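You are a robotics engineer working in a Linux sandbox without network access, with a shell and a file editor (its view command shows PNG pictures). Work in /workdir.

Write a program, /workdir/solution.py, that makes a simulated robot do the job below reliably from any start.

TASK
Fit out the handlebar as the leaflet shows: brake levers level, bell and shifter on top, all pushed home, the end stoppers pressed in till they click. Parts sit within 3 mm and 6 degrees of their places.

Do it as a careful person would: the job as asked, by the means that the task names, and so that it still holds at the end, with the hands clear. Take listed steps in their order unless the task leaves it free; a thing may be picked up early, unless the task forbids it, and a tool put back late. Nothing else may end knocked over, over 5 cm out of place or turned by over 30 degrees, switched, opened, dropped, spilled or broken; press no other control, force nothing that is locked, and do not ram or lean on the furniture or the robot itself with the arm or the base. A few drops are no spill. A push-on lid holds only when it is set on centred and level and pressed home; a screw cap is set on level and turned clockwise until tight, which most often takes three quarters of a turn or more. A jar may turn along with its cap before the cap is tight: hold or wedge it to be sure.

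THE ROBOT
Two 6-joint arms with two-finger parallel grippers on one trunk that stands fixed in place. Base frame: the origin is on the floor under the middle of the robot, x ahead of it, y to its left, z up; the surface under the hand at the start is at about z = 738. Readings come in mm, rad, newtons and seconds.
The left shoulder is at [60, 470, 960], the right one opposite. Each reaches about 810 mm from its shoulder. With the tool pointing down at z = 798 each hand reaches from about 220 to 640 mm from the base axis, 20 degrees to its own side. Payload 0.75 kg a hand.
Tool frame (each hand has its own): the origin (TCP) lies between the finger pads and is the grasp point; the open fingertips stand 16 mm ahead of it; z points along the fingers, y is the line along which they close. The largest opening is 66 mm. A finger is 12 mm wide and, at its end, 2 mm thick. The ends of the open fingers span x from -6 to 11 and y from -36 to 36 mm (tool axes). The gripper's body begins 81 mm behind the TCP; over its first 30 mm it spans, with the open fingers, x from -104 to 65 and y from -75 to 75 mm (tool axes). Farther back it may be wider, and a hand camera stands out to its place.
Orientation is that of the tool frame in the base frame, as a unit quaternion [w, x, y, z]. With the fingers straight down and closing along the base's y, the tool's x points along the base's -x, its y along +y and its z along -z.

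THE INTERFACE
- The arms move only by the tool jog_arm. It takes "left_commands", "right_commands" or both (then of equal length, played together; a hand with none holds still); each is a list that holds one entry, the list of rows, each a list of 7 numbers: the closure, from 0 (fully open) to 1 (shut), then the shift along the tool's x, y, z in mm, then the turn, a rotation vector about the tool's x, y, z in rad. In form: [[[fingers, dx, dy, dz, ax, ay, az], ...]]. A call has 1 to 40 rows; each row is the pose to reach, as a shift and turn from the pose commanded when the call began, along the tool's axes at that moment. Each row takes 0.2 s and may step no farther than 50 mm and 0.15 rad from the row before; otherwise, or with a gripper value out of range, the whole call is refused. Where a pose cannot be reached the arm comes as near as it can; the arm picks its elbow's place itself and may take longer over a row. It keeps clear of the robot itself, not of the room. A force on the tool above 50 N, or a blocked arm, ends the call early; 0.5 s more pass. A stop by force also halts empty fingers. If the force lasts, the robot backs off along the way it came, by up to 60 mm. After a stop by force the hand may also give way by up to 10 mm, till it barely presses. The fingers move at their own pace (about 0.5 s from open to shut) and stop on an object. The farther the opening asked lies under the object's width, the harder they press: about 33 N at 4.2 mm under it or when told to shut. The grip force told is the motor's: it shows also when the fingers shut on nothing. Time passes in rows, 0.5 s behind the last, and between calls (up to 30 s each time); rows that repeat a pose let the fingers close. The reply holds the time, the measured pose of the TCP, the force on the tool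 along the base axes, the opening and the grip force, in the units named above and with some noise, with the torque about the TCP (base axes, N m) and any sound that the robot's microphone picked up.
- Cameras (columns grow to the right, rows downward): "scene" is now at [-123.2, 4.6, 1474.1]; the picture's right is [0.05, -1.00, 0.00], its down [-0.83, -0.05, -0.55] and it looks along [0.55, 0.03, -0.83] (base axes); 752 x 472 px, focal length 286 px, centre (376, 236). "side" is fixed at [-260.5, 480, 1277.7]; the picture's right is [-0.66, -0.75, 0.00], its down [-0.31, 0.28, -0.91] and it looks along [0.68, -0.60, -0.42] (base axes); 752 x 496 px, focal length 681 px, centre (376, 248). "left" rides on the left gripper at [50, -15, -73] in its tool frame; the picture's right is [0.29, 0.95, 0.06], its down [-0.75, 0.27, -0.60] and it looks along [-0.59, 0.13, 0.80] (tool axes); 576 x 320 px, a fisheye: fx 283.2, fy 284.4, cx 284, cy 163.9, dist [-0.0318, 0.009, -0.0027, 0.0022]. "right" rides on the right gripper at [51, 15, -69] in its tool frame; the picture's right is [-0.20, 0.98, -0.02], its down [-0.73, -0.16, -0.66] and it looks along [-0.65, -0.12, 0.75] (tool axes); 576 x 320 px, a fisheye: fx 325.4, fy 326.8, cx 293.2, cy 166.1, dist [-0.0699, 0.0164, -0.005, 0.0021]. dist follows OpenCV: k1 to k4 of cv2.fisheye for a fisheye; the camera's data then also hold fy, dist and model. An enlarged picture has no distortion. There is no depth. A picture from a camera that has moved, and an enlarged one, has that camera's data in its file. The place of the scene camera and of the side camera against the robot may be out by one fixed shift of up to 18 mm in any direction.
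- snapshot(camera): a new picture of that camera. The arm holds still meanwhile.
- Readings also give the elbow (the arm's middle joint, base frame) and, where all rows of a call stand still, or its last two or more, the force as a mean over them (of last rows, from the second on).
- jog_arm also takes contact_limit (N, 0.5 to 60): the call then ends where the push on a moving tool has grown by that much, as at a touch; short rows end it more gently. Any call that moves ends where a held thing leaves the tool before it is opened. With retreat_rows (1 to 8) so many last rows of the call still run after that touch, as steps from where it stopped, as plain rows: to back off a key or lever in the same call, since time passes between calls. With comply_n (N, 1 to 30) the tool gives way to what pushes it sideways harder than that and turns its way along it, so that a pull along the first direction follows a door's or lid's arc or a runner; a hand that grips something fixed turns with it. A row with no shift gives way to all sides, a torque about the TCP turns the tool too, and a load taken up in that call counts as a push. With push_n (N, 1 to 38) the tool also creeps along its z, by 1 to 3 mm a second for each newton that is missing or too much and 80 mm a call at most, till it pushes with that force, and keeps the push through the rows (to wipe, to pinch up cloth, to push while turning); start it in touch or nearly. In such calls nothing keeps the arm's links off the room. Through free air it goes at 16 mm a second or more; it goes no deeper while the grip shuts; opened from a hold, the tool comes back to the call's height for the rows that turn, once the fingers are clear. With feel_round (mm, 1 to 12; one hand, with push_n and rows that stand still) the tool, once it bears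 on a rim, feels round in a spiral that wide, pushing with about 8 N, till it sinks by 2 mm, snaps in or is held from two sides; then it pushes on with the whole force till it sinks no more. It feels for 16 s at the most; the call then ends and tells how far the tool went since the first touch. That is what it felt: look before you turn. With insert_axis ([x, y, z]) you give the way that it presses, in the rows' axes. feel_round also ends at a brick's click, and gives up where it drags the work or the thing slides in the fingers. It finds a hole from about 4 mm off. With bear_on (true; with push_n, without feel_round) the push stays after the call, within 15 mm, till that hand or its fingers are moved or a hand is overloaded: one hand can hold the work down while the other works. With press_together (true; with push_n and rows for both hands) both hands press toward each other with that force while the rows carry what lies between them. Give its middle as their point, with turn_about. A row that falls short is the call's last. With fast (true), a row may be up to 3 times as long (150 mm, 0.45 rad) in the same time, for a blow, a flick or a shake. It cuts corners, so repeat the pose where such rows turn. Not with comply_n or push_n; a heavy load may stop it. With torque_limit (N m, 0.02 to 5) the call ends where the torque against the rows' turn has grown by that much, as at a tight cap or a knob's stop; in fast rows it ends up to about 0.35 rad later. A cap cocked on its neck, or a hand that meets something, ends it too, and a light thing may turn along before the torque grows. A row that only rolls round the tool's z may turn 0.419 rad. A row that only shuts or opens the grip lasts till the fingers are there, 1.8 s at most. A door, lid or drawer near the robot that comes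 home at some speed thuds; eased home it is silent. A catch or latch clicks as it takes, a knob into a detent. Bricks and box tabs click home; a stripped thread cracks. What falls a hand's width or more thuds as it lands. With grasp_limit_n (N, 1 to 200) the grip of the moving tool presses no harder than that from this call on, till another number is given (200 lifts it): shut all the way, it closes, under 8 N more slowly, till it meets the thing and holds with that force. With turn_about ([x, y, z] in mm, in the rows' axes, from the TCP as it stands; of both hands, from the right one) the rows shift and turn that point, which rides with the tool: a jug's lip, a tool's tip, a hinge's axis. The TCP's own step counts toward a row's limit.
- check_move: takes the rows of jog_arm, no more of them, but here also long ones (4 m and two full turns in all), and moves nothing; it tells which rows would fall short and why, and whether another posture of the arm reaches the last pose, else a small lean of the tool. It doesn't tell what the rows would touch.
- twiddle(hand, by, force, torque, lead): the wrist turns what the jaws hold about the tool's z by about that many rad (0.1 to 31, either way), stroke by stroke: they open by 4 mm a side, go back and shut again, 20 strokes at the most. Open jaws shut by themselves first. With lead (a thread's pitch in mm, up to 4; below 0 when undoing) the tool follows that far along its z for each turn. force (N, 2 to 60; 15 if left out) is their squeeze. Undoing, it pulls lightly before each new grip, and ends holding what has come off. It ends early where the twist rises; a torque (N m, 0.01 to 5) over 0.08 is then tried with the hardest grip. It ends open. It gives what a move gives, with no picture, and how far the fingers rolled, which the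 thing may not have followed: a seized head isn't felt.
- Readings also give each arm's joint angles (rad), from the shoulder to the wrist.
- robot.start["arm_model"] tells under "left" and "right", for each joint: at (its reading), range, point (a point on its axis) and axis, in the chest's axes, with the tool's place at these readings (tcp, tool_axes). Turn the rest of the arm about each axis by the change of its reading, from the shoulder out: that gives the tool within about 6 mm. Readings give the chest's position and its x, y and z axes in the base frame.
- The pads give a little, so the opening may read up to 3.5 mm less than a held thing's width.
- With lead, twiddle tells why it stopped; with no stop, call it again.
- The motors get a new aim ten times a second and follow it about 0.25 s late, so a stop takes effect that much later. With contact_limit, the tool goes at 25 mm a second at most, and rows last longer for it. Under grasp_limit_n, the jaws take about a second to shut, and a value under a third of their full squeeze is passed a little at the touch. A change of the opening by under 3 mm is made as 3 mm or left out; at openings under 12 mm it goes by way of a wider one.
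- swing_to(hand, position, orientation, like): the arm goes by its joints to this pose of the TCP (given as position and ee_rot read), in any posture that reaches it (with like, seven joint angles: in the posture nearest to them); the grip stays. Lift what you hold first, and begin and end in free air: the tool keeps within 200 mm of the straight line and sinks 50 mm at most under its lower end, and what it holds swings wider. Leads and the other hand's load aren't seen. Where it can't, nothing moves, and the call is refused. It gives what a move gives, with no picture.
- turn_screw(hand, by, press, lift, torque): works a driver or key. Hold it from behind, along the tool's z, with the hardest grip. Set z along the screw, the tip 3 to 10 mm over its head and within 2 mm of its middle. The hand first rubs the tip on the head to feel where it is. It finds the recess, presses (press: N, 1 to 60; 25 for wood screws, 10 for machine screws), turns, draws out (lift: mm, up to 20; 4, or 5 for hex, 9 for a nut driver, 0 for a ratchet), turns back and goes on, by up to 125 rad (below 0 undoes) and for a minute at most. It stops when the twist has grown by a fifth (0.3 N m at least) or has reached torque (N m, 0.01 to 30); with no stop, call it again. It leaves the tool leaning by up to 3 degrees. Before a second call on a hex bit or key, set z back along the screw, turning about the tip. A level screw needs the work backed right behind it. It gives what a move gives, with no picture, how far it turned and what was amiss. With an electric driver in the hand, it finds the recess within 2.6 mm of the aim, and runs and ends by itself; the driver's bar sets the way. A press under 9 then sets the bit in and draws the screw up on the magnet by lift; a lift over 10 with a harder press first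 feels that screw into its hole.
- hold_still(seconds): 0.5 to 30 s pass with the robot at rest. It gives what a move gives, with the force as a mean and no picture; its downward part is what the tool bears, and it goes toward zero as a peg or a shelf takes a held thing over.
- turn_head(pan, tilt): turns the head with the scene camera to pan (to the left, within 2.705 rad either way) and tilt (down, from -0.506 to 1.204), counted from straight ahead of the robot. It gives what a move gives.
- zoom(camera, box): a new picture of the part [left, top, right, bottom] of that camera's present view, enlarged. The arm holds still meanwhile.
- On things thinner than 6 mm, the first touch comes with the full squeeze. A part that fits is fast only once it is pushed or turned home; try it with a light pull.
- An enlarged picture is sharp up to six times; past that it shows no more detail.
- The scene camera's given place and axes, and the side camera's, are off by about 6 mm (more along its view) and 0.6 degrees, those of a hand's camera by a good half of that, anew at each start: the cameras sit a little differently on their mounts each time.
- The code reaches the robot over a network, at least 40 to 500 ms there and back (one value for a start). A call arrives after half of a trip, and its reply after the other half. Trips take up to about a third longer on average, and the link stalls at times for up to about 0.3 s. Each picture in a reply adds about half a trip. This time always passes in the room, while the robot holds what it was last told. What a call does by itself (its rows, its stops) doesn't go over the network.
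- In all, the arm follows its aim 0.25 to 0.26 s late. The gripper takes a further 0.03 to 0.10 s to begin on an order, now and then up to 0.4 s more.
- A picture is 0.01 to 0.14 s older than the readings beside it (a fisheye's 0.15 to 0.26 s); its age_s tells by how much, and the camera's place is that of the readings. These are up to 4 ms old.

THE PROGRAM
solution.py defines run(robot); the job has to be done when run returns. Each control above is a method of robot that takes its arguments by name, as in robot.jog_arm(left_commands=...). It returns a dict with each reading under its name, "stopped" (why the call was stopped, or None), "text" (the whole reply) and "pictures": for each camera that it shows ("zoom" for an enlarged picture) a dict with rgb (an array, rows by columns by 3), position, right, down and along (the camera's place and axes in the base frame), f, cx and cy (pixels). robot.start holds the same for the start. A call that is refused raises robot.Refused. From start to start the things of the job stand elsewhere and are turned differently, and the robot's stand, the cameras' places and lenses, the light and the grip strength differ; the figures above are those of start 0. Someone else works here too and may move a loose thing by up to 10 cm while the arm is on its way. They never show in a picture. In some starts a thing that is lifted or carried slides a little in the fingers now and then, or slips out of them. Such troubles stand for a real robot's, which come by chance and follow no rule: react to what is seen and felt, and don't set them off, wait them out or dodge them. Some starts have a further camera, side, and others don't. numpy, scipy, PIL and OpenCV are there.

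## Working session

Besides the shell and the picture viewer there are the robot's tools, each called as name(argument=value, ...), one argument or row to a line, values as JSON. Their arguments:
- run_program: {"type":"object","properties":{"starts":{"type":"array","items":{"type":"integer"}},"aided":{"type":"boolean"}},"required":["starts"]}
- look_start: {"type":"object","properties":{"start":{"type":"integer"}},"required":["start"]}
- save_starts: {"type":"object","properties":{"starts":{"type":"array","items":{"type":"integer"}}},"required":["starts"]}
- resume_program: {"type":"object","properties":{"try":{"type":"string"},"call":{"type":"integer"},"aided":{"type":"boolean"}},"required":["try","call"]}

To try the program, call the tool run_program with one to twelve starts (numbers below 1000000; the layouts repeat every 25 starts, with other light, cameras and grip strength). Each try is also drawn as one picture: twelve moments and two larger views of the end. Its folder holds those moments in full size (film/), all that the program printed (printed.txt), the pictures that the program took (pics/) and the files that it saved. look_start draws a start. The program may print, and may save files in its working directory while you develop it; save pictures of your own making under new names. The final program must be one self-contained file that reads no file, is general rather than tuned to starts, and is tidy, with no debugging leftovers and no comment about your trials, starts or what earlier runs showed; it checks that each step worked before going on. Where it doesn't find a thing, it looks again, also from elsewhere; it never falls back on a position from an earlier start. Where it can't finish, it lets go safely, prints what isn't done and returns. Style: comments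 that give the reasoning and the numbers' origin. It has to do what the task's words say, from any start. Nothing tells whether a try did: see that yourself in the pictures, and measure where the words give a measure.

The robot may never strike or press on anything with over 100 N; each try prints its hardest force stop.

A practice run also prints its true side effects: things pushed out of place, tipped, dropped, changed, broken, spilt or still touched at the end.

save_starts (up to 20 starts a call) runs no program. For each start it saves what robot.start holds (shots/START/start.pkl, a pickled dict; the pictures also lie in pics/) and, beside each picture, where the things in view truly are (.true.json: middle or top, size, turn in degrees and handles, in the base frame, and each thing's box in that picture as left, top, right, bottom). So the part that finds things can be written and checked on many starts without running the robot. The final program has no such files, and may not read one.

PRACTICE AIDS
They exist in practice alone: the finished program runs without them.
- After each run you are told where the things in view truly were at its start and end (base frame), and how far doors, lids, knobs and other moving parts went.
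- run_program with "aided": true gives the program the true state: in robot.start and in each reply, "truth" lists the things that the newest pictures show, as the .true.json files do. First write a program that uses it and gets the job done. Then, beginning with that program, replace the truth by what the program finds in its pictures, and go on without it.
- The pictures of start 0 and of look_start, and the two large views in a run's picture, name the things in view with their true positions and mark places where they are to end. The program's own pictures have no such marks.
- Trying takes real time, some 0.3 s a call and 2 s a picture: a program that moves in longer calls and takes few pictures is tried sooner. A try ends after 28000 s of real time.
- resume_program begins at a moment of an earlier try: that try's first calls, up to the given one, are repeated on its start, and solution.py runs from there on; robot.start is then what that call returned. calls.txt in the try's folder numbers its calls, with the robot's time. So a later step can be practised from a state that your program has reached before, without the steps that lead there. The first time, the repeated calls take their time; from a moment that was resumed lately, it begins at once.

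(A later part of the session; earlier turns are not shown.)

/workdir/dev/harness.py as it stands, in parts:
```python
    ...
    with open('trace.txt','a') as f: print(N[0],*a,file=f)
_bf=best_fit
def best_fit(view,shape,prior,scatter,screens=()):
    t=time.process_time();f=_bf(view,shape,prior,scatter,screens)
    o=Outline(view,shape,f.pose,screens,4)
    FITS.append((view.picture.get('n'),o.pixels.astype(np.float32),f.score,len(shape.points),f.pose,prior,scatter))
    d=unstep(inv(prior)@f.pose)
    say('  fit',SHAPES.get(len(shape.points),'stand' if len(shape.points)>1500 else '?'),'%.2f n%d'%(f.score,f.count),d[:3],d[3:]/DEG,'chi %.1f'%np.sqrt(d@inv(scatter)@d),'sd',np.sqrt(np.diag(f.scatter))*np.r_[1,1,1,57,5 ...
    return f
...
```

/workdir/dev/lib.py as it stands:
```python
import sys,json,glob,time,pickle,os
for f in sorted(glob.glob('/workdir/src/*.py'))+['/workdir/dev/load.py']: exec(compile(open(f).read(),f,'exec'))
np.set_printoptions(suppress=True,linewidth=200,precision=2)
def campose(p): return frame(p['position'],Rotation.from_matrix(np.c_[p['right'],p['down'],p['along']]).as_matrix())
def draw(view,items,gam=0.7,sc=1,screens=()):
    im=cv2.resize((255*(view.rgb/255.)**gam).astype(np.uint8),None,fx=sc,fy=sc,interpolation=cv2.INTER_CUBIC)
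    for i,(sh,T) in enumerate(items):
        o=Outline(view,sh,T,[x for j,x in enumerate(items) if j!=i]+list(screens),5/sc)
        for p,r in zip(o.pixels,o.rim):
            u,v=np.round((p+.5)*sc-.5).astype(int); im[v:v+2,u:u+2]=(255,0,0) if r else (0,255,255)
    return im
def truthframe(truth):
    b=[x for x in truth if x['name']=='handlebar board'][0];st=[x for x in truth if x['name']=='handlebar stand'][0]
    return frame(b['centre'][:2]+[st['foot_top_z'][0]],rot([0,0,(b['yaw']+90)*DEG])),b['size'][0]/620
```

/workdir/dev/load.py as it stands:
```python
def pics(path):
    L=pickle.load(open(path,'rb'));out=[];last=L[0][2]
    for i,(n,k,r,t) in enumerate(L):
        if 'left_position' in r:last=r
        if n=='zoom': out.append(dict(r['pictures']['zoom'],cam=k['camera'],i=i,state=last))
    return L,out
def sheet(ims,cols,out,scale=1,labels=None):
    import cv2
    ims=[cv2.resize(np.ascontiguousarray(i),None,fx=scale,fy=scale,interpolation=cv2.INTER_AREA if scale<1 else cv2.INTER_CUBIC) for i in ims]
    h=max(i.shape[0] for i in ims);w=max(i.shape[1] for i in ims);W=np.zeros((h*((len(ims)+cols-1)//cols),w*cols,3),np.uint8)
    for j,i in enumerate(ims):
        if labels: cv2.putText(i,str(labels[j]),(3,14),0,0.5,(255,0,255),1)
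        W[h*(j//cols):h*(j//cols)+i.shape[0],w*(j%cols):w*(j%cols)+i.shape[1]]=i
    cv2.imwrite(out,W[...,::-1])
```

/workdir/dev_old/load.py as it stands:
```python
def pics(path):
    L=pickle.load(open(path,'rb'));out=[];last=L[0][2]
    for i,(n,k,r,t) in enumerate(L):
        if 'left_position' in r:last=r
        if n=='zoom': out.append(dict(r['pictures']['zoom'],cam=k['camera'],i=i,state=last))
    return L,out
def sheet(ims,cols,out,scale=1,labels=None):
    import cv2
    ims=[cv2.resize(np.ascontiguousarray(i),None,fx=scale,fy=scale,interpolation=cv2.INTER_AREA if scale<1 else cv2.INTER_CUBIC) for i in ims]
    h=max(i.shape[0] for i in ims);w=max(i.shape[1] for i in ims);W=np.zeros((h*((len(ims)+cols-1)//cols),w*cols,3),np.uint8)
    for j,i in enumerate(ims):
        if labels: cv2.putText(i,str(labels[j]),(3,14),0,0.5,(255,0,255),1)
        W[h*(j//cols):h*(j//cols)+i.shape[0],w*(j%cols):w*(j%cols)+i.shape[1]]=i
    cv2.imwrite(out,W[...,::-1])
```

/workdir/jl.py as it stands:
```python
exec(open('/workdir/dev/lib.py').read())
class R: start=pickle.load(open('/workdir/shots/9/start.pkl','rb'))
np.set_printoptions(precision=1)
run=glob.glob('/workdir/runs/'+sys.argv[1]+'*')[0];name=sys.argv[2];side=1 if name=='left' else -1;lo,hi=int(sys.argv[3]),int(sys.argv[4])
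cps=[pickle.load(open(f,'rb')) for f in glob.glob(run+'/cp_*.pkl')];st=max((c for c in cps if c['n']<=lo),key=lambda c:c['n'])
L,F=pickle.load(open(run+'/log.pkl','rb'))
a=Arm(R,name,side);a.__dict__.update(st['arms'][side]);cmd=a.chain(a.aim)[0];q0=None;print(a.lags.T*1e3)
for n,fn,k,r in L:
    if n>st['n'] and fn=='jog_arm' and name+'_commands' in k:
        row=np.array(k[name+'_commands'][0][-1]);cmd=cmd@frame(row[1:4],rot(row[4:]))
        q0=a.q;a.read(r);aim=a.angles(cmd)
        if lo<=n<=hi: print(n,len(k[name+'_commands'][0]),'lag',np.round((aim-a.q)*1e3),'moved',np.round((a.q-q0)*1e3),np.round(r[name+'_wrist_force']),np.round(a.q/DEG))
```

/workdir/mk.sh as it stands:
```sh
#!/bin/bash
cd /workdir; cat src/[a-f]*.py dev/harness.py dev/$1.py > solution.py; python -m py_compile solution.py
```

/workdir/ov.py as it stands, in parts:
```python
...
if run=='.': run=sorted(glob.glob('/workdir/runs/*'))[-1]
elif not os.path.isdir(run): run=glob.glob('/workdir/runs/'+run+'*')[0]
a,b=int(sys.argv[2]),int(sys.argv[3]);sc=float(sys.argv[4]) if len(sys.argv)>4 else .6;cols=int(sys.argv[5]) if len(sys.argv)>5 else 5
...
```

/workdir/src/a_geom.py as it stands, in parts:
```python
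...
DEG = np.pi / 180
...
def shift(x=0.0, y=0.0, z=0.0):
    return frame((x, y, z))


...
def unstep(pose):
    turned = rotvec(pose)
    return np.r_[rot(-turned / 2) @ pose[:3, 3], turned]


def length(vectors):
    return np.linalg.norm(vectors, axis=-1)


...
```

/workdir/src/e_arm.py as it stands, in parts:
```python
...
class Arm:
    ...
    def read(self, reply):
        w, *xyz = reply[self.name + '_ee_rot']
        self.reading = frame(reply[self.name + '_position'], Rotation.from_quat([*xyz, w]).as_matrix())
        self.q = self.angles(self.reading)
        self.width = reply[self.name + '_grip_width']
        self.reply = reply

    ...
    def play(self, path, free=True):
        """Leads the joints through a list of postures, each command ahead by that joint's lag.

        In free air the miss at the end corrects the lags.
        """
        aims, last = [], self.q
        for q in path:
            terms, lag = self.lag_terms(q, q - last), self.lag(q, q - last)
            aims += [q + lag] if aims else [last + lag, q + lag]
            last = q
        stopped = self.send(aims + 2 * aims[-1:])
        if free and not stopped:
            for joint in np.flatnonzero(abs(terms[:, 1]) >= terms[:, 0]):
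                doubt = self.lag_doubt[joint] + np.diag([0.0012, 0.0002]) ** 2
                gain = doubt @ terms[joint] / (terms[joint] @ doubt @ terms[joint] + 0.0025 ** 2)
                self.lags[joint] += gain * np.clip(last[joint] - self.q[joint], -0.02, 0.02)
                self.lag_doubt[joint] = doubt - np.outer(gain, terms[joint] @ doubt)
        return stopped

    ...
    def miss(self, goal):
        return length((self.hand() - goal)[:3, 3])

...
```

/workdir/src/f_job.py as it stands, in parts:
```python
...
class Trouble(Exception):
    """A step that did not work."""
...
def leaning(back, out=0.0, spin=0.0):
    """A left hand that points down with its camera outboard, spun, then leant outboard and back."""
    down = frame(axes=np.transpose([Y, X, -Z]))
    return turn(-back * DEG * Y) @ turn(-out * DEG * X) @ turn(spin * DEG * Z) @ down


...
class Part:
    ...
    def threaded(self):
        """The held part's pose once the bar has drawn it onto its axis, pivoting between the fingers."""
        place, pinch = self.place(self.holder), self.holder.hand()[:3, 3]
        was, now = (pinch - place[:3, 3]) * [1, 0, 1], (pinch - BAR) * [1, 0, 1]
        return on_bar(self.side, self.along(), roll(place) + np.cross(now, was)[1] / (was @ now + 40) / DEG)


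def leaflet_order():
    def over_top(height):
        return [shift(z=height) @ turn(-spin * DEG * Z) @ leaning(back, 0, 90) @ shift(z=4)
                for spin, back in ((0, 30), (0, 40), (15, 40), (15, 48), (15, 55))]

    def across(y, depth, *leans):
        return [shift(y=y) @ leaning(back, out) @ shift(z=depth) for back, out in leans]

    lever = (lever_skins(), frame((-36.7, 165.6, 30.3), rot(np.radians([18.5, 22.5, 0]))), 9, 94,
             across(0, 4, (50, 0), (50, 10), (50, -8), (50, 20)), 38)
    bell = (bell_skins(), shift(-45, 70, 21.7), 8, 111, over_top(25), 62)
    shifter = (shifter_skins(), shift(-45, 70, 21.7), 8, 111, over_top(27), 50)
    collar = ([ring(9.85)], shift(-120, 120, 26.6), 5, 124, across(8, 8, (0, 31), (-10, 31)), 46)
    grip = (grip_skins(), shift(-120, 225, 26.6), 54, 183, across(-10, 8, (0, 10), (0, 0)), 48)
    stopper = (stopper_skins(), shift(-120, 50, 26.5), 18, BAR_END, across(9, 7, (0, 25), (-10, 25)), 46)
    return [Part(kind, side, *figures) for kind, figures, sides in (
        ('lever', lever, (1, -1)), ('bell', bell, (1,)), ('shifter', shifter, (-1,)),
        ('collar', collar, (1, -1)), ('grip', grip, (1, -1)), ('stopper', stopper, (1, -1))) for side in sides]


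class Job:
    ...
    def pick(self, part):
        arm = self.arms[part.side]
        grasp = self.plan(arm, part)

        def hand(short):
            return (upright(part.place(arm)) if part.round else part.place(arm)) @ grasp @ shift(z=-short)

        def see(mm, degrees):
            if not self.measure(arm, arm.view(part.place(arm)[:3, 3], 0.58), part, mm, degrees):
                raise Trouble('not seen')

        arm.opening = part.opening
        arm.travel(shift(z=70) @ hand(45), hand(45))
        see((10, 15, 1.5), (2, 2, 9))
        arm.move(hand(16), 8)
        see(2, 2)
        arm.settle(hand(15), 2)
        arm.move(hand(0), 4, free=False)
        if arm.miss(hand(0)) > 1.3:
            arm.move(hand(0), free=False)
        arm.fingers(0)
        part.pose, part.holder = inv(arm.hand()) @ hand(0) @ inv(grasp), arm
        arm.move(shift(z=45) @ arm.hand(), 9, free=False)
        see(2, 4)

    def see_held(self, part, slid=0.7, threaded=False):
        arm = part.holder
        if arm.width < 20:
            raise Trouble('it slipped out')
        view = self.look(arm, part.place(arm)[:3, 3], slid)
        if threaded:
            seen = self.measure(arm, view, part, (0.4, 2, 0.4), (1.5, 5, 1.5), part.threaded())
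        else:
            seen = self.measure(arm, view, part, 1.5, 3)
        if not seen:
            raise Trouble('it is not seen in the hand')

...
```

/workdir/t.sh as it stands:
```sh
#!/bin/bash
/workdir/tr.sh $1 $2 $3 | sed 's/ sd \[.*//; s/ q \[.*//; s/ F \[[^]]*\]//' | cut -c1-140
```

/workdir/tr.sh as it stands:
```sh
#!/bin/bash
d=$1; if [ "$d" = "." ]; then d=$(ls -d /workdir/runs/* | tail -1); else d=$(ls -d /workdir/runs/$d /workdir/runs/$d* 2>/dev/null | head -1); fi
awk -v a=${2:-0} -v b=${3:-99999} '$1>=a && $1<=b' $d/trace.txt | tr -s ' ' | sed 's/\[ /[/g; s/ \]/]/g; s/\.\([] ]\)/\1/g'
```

```bash
cd /workdir && sed -i "s#run=glob.glob('/workdir/runs/'+sys.argv\[1\]+'\*')\[0\]#run=sorted(glob.glob('/workdir/runs/'+sys.argv[1]+'*'))[0]#" jl.py; sed -i "s#run=glob.glob('/workdir/runs/'+run+'\*')\[0\]#run=sorted(glob.glob('/workdir/runs/'+run+'*'))[0]#" ov.py; python jl.py 018_start1 left 136 161; python - <<'E'
import pickle,numpy as np
np.set_printoptions(precision=2,suppress=True)
for s in (0,1,2,3,5,6,7,18):
    st=pickle.load(open(f'/workdir/runs/018_start{s}/cp_left_lever.pkl','rb'));a=st['arms'][1]
    print(s,a['errors'][36].round(3),a['low'],a['high'])
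E
```

```text
[[  0.  -26.4  -6.8  -0.2   0.6  -0.8]
 [  1.4  21.1   7.9   3.5   3.3   0.8]]
136 3 lag [ 1. -0. -9.  7. -2. -7.] moved [-0.  0. -0. -0.  0.  0.] [-4.  7.  4.] [-58.  39.  95.  41.  40. -95.]
137 9 lag [  0. -40. -18.  -2.   8.   2.] moved [  0. -95. -22. -92.  79. 118.] [ 1. -1. -8.] [-58.  33.  94.  36.  45. -88.]
139 14 lag [ -6.  -7.  -4.  14.  -6. -19.] moved [ 561. -224.  111. -249. -133.  640.] [-10.   5.   0.] [-26.  21. 100.  22.  37. -51.]
141 8 lag [ -7.  -4. -11.  12.   5.  -8.] moved [-42.  25. -29.  30.  17. -59.] [-9.  6. -1.] [-28.  22.  98.  23.  38. -55.]
143 8 lag [ -5.  -2. -17.   7.  11.  -5.] moved [-19.   9. -11.  11.   7. -17.] [-9.  6. -0.] [-29.  23.  98.  24.  39. -55.]
144 11 lag [ -5.  -3. -14.   5.   0.  -5.] moved [-22.  20. -33.   4.  30. -19.] [-8.  7. -3.] [-31.  24.  96.  24.  40. -57.]
145 7 lag [ -5.  -2. -15.   4.  -3.  -5.] moved [-24.  19. -29.   6.  22. -20.] [-9.  8. -2.] [-32.  25.  94.  25.  42. -58.]
147 12 lag [ -3.  -1. -19.  -1.   9.   1.] moved [ -34.   74. -137. -105.   99.   63.] [-10.   8.  -1.] [-34.  29.  86.  18.  47. -54.]
149 14 lag [ -1.   2. -24.  -3.   8.   5.] moved [ -49.   95. -170.  -69.  123.   23.] [-8.  7.  1.] [-37.  34.  76.  15.  54. -53.]
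151 14 lag [ -3.  -0. -22.  -0.  12.  -0.] moved [ -18.  148. -279. -133.  211.   73.] [-13.  10.  -2.] [-38.  43.  60.   7.  66. -49.]
153 6 lag [  5. -18. -10.  -0.   2.   6.] moved [ 23.   1. -13. -45.  38.  40.] [-12.   8.  -6.] [-36.  43.  60.   4.  69. -46.]
154 7 lag [ -2.  -5. -11.   0.  -1.  -0.] moved [-12.  30. -50.   1.  26.  -7.] [-2.  2.  2.] [-37.  45.  57.   4.  70. -47.]
156 7 lag [  6.  -7. -10.  -7.   5.   3.] moved [ 26.   6. -16. -38.  45.  48.] [-11.   7.   1.] [-36.  45.  56.   2.  73. -44.]
157 7 lag [  0.   2. -24.  -5.  10.   4.] moved [-13.  22. -40.   0.  20. -15.] [-13.  11.  -2.] [-36.  46.  54.   2.  74. -45.]
159 6 lag [  4.  -4. -14.  -4.   1.   7.] moved [ 33.  17. -35. -55.  70.  43.] [-15.   9.  -2.] [-34.  47.  52.  -1.  78. -42.]
160 7 lag [ -1.  -5. -12.  -2.   3.   3.] moved [-14.  33. -59.  -1.  25. -10.] [-16.  12.  -3.] [-35.  49.  48.  -1.  79. -43.]
0 0.971 [-3.05 -1.62 -0.16 -3.05 -1.83 -3.05] [3.05 1.42 2.91 3.05 2.2  3.05]
1 0.961 [-3.05 -1.62 -0.16 -3.05 -1.83 -3.05] [3.05 1.42 2.91 3.05 2.2  3.05]
2 0.929 [-3.05 -1.62 -0.16 -3.05 -1.83 -3.05] [3.05 1.42 2.91 3.06 2.2  3.05]
3 0.978 [-3.06 -1.62 -0.16 -3.05 -1.83 -3.06] [3.05 1.42 2.91 3.05 2.2  3.05]
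5 0.931 [-3.05 -1.62 -0.16 -3.05 -1.84 -3.06] [3.05 1.42 2.91 3.05 2.2  3.05]
6 0.981 [-3.06 -1.62 -0.16 -3.05 -1.83 -3.06] [3.05 1.42 2.91 3.06 2.2  3.05]
7 0.96 [-3.05 -1.62 -0.16 -3.05 -1.83 -3.05] [3.05 1.42 2.91 3.05 2.2  3.05]
18 0.943 [-3.06 -1.62 -0.16 -3.05 -1.83 -3.06] [3.05 1.42 2.91 3.06 2.2  3.05]
```

```bash
cd /workdir && cat dev/lib.py; grep -n -i "cradle\|rail\|rack" dev/*.py dev_old/* 2>/dev/null | head; ./t.sh 018_start0 0 22 | grep fit; ls runs/018_start0/pics/*.png | wc -l; ./t.sh 018_start0 380 450 | grep "fit st" | cut -c1-30 | tr '\n' ';'
```

```text
import sys,json,glob,time,pickle,os
for f in sorted(glob.glob('/workdir/src/*.py'))+['/workdir/dev/load.py']: exec(compile(open(f).read(),f,'exec'))
np.set_printoptions(suppress=True,linewidth=200,precision=2)
def campose(p): return frame(p['position'],Rotation.from_matrix(np.c_[p['right'],p['down'],p['along']]).as_matrix())
def draw(view,items,gam=0.7,sc=1,screens=()):
    im=cv2.resize((255*(view.rgb/255.)**gam).astype(np.uint8),None,fx=sc,fy=sc,interpolation=cv2.INTER_CUBIC)
    for i,(sh,T) in enumerate(items):
        o=Outline(view,sh,T,[x for j,x in enumerate(items) if j!=i]+list(screens),5/sc)
        for p,r in zip(o.pixels,o.rim):
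            u,v=np.round((p+.5)*sc-.5).astype(int); im[v:v+2,u:u+2]=(255,0,0) if r else (0,255,255)
    return im
def truthframe(truth):
    b=[x for x in truth if x['name']=='handlebar board'][0];st=[x for x in truth if x['name']=='handlebar stand'][0]
    return frame(b['centre'][:2]+[st['foot_top_z'][0]],rot([0,0,(b['yaw']+90)*DEG])),b['size'][0]/620
6 fit kit 0.75 n245 [-12.8 18.9 -20.8] [0.2 1.4 -1] chi 1.3
8 fit kit 0.77 n191 [5.8 -0.4 -0.2] [0.2 0.3 0.2] chi 1.2
8 fit ? 0.86 n96 [-1.8 0.7 2.7] [-0 -0 -0] chi 1.0
10 fit kit 0.78 n259 [-1.9 -0.2 -0.7] [-0.2 0.1 -0.2] chi 1.3
12 fit kit 0.86 n237 [-0.4 -0.8 -0.1] [-0.1 -0 -0.1] chi 0.9
12 fit ? 0.86 n95 [-0 0 0.1] [-0 -0 0] chi 0.4
15 fit kit 0.78 n245 [-29.6 -0.8 -13.2] [-0.3 2 4.2] chi 1.5
17 fit kit 0.74 n165 [-5 8.4 -2.8] [-0 0 0.2] chi 1.2
17 fit ? 0.82 n103 [4.9 0.8 -4.9] [-0 -0 -0] chi 2.2
19 fit kit 0.80 n276 [2.6 -0.5 -1.3] [0 -0.4 -0.2] chi 1.4
21 fit kit 0.88 n257 [-0.1 -0.3 -1] [-0.1 -0.1 0.1] chi 1.0
21 fit ? 0.84 n106 [0 -0 -0] [-0 -0 -0] chi 0.3
130
380 fit stopper 0.77 n62 [-0.2;385 fit stopper 0.80 n64 [-0.3;387 fit stand 0.61 n196 [0.6 -;387 fit stand 0.61 n198 [0.7 -;387 fit stopper 0.80 n63 [0 0.;389 fit stand 0.62 n200 [0.1 0;389 fit stand 0.62 n197 [0.1 0;389 fit stopper 0.80 n63 [-0 0;394 fit stand 0.60 n189 [0.3 0;394 fit stand 0.61 n195 [0.6 0;394 fit stopper 0.85 n68 [0 -0;410 fit stand 0.64 n251 [-0.1 ;410 fit stopper 0.95 n55 [0 -0;413 fit stand 0.64 n407 [-0.3 ;420 fit stopper 0.79 n59 [1.5 ;422 fit stopper 0.75 n67 [0 -0;426 fit stopper 0.80 n72 [0.3 ;428 fit stand 0.63 n209 [1.4 0;428 fit stopper 0.79 n71 [0.1 ;430 fit stand 0.64 n216 [-0.3 ;430 fit stopper 0.77 n67 [-0 -;437 fit stand 0.68 n201 [-0.2 ;437 fit stopper 0.82 n69 [0 0.;449 fit stand 0.71 n314 [-0.2 ;449 fit stopper 0.93 n58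 [0.1 ;
```

```bash
cd /workdir && cat > dev/big.py <<'E'
exec(open('/workdir/dev/lib.py').read())
np.set_printoptions(precision=1)
K={len(p.shape.points):p.kind for p in leaflet_order()}
for run in sorted(glob.glob('/workdir/runs/'+sys.argv[1]+'*')):
    L,F=pickle.load(open(run+'/log.pkl','rb'))
    for n,px,score,npts,pose,prior,sc in [f[:7] for f in F]:
        d=unstep(inv(prior)@pose)
        if npts in K and (length(d[:3])>(2.5 if sc[0,0]<50 else 6) or length(d[3:])>4*DEG or score<.5): print(run[-8:],n,K[npts],'%.2f'%score,d[:3],d[3:]/DEG,'sd',sc[0,0]**.5)
E
python dev/big.py 018
```

```text
8_start0 187 shifter 0.71 [ -8.8 -24.4   0.6] [ -0.5   0.4 -13.1] sd 10.0
8_start0 276 collar 0.73 [-0.1  2.6 -0.3] [-0.4  0.   0.1] sd 0.4
8_start1 131 bell 0.75 [ 5.7 21.9  0.3] [-0.3 -1.1 -5.4] sd 10.0
_start18 140 bell 0.65 [ 2.6  0.1 -0.4] [ 1.  -1.6  0.5] sd 2.0
_start18 187 shifter 0.63 [ 16.6 -23.3   0.1] [  0.3  -1.3 -13.6] sd 10.0
_start18 262 collar 0.74 [ 0.   3.3 -0.4] [-0.4  0.   0.1] sd 0.4
_start18 342 grip 0.74 [-8.5  0.   0.4] [ 2.4 -0.   0.7] sd 2.0
8_start2 32 lever 0.75 [-2.8 -7.9 -1.3] [-0.8 -1.3 -1.9] sd 10.0
8_start2 92 lever 0.73 [ 0.2 -3.8  0.3] [ 1.4 -7.3  0.2] sd 2.0
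8_start2 96 lever 0.49 [ 0.2  0.2 -0.2] [-0.2 -0.1  0.2] sd 1.5
8_start2 100 lever 0.44 [ 0.5 -0.3 -0.3] [ 0.2  1.1 -0.2] sd 0.4
8_start2 102 lever 0.46 [ 0.4 -0.2 -0.2] [ 0.3  0.8 -0.2] sd 0.4
8_start2 104 lever 0.43 [ 0.5  0.  -0.3] [0.5 0.9 0.4] sd 0.4
8_start2 106 lever 0.42 [ 0.6  0.  -0.2] [0.1 0.9 0.2] sd 0.4
8_start2 108 lever 0.48 [ 0.5  0.2 -0.3] [0.1 0.4 0.5] sd 0.4
8_start2 140 bell 0.18 [0.3 0.3 0. ] [-3.2 -2.   1.3] sd 2.0
8_start3 28 lever 0.66 [ -5.3 -12.9  -1.4] [-1.9  0.1 -0.9] sd 10.0
8_start3 191 shifter 0.24 [-11.1  -3.3  -0. ] [2.6 1.1 5.9] sd 10.0
8_start5 181 shifter 0.71 [  7.7 -21.8   0.6] [ 0.5  0.  -0.7] sd 10.0
8_start5 250 collar 0.74 [-0.1  2.8 -0.3] [-0.3 -0.  -0. ] sd 0.4
8_start5 260 collar 0.74 [1.  0.9 2.4] [-0.1  0.  -1. ] sd 2.0
8_start5 281 collar 0.66 [-0.1 -2.5 -0.4] [0.3 0.  0.1] sd 0.4
8_start6 31 lever 0.74 [ -7.  -10.3  -2. ] [ 1.3  0.5 -8.1] sd 10.0
8_start6 137 bell 0.65 [ -3.7 -21.4   0.5] [ 0.9 -1.3 -0.5] sd 10.0
8_start6 217 shifter 0.65 [ 2.3 -0.1 -1.6] [ 0.1  2.7 -0.3] sd 1.5
8_start7 30 lever 0.69 [12.4 -8.3  3.9] [-1.9  1.3  1.2] sd 10.0
8_start7 100 lever 0.58 [ 0.3  0.1 -0.3] [-0.1  8.5 -0.2] sd 0.4
8_start7 102 lever 0.66 [ 0.4  0.1 -0.2] [0.3 4.9 0.7] sd 0.4
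```

```bash
cd /workdir && ./t.sh 018_start2 88 112 | grep "lever"; python ov.py 018_start2 92 102 0.6 2
```

```text
92 fit lever 0.73 n160 [0.2 -3.8 0.3] [1.4 -7.3 0.2] chi 2.6
92 PART right lever (true [440 -56 826] |roll| 13.0) [-131.1 -167.7 -54.4] axis [-3.2 -16.3] roll 15.0
94 fit lever 0.50 n111 [-0.1 -0.1 0.3] [1.6 1.2 -0.4] chi 0.7
94 PART right lever (true [582 -127 872] |roll| 1.4) [-2.2 -276.8 -0.4] axis [0.8 1.7] roll 1.3
96 fit lever 0.49 n108 [0.2 0.2 -0.2] [-0.2 -0.1 0.2] chi 0.2
96 PART right lever (true [579 -108 876] |roll| 0.4) [-0.4 -256.6 1.1] axis [-0.2 -0.4] roll -0.1
100 fit lever 0.44 n96 [0.5 -0.3 -0.3] [0.2 1.1 -0.2] chi 1.5
100 PART right lever (true [573 -82 874] |roll| -0.3) [0.5 -228.8 -0.3] axis [0.2 0.2] roll 0.3
102 fit lever 0.46 n86 [0.4 -0.2 -0.2] [0.3 0.8 -0.2] chi 1.2
102 PART right lever (true [567 -55 874] |roll| 0.6) [0.4 -200.1 -0.2] axis [0.2 0.3] roll 0.2
104 fit lever 0.43 n78 [0.5 0 -0.3] [0.5 0.9 0.4] chi 1.5
104 PART right lever (true [558 -20 874] |roll| 0.6) [0.5 -160.3 -0.3] axis [-0.4 0.5] roll 0.2
106 fit lever 0.42 n78 [0.6 0 -0.2] [0.1 0.9 0.2] chi 1.6
106 PART right lever (true [549 17 874] |roll| 0.4) [0.6 -120.6 -0.2] axis [-0.2 0.1] roll 0.0
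108 fit lever 0.48 n88 [0.5 0.2 -0.3] [0.1 0.4 0.5] chi 1.4
108 PART right lever (true [544 35 874] |roll| -0.3) [0.5 -100.2 -0.3] axis [-0.5 0.1] roll -0.1
```

View /workdir/v/o.png

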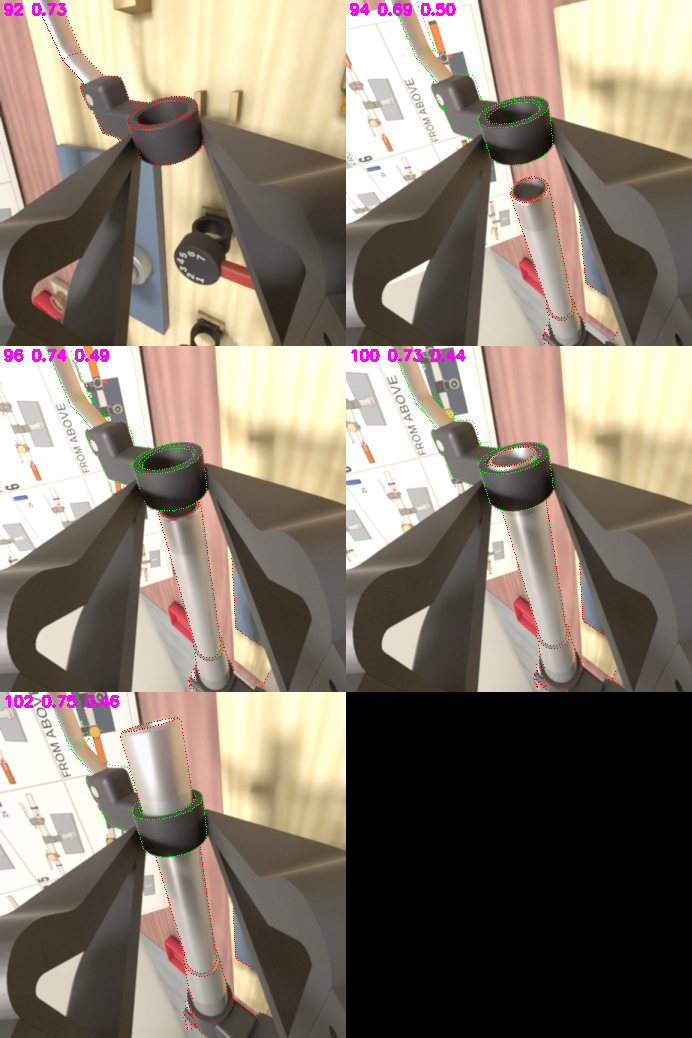

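```bash
cd /workdir && python - <<'E'
p='src/e_arm.py';s=open(p).read()
s=s.replace("        if free and not stopped:\n","        if not stopped and (free or self.miss(self.hand(last)) < 3.5):\n")
open(p,'w').write(s)
p='src/f_job.py';s=open(p).read()
s=s.replace("(1.5, 5, 1.5), part.threaded()","(1.5, 1.5 if part.kind == 'lever' else 3, 1.5), part.threaded()")
s=s.replace("leaning(back, 0, 90) @ shift(z=4)","leaning(back, 0, 90) @ shift(z=7)").replace("over_top(25)","over_top(26.5)").replace("over_top(27)","over_top(27.5)")
s=s.replace("see((10, 15, 1.5), (2, 2, 9))","see((10, 15 if part.kind not in ('bell', 'shifter') else 20, 1.5), (2, 2, 9))")
s=s.replace('''        see(2, 4)
''','''        if arm.width < 20:
            raise Trouble('it slipped out')
        see(2, 4)
''')
open(p,'w').write(s)
p='dev/harness.py';s=open(p).read()
s=s.replace("f.pose,prior,scatter))","f.pose,prior,scatter,keep(shape),[(keep(a),b) for a,b in screens]))")
s=s.replace("_bf=best_fit","KEPT={}\ndef keep(shape): KEPT[id(shape)]=shape;return shape.__dict__\n_bf=best_fit")
open(p,'w').write(s)
E
./mk.sh t5
```

```text
(no output)
```

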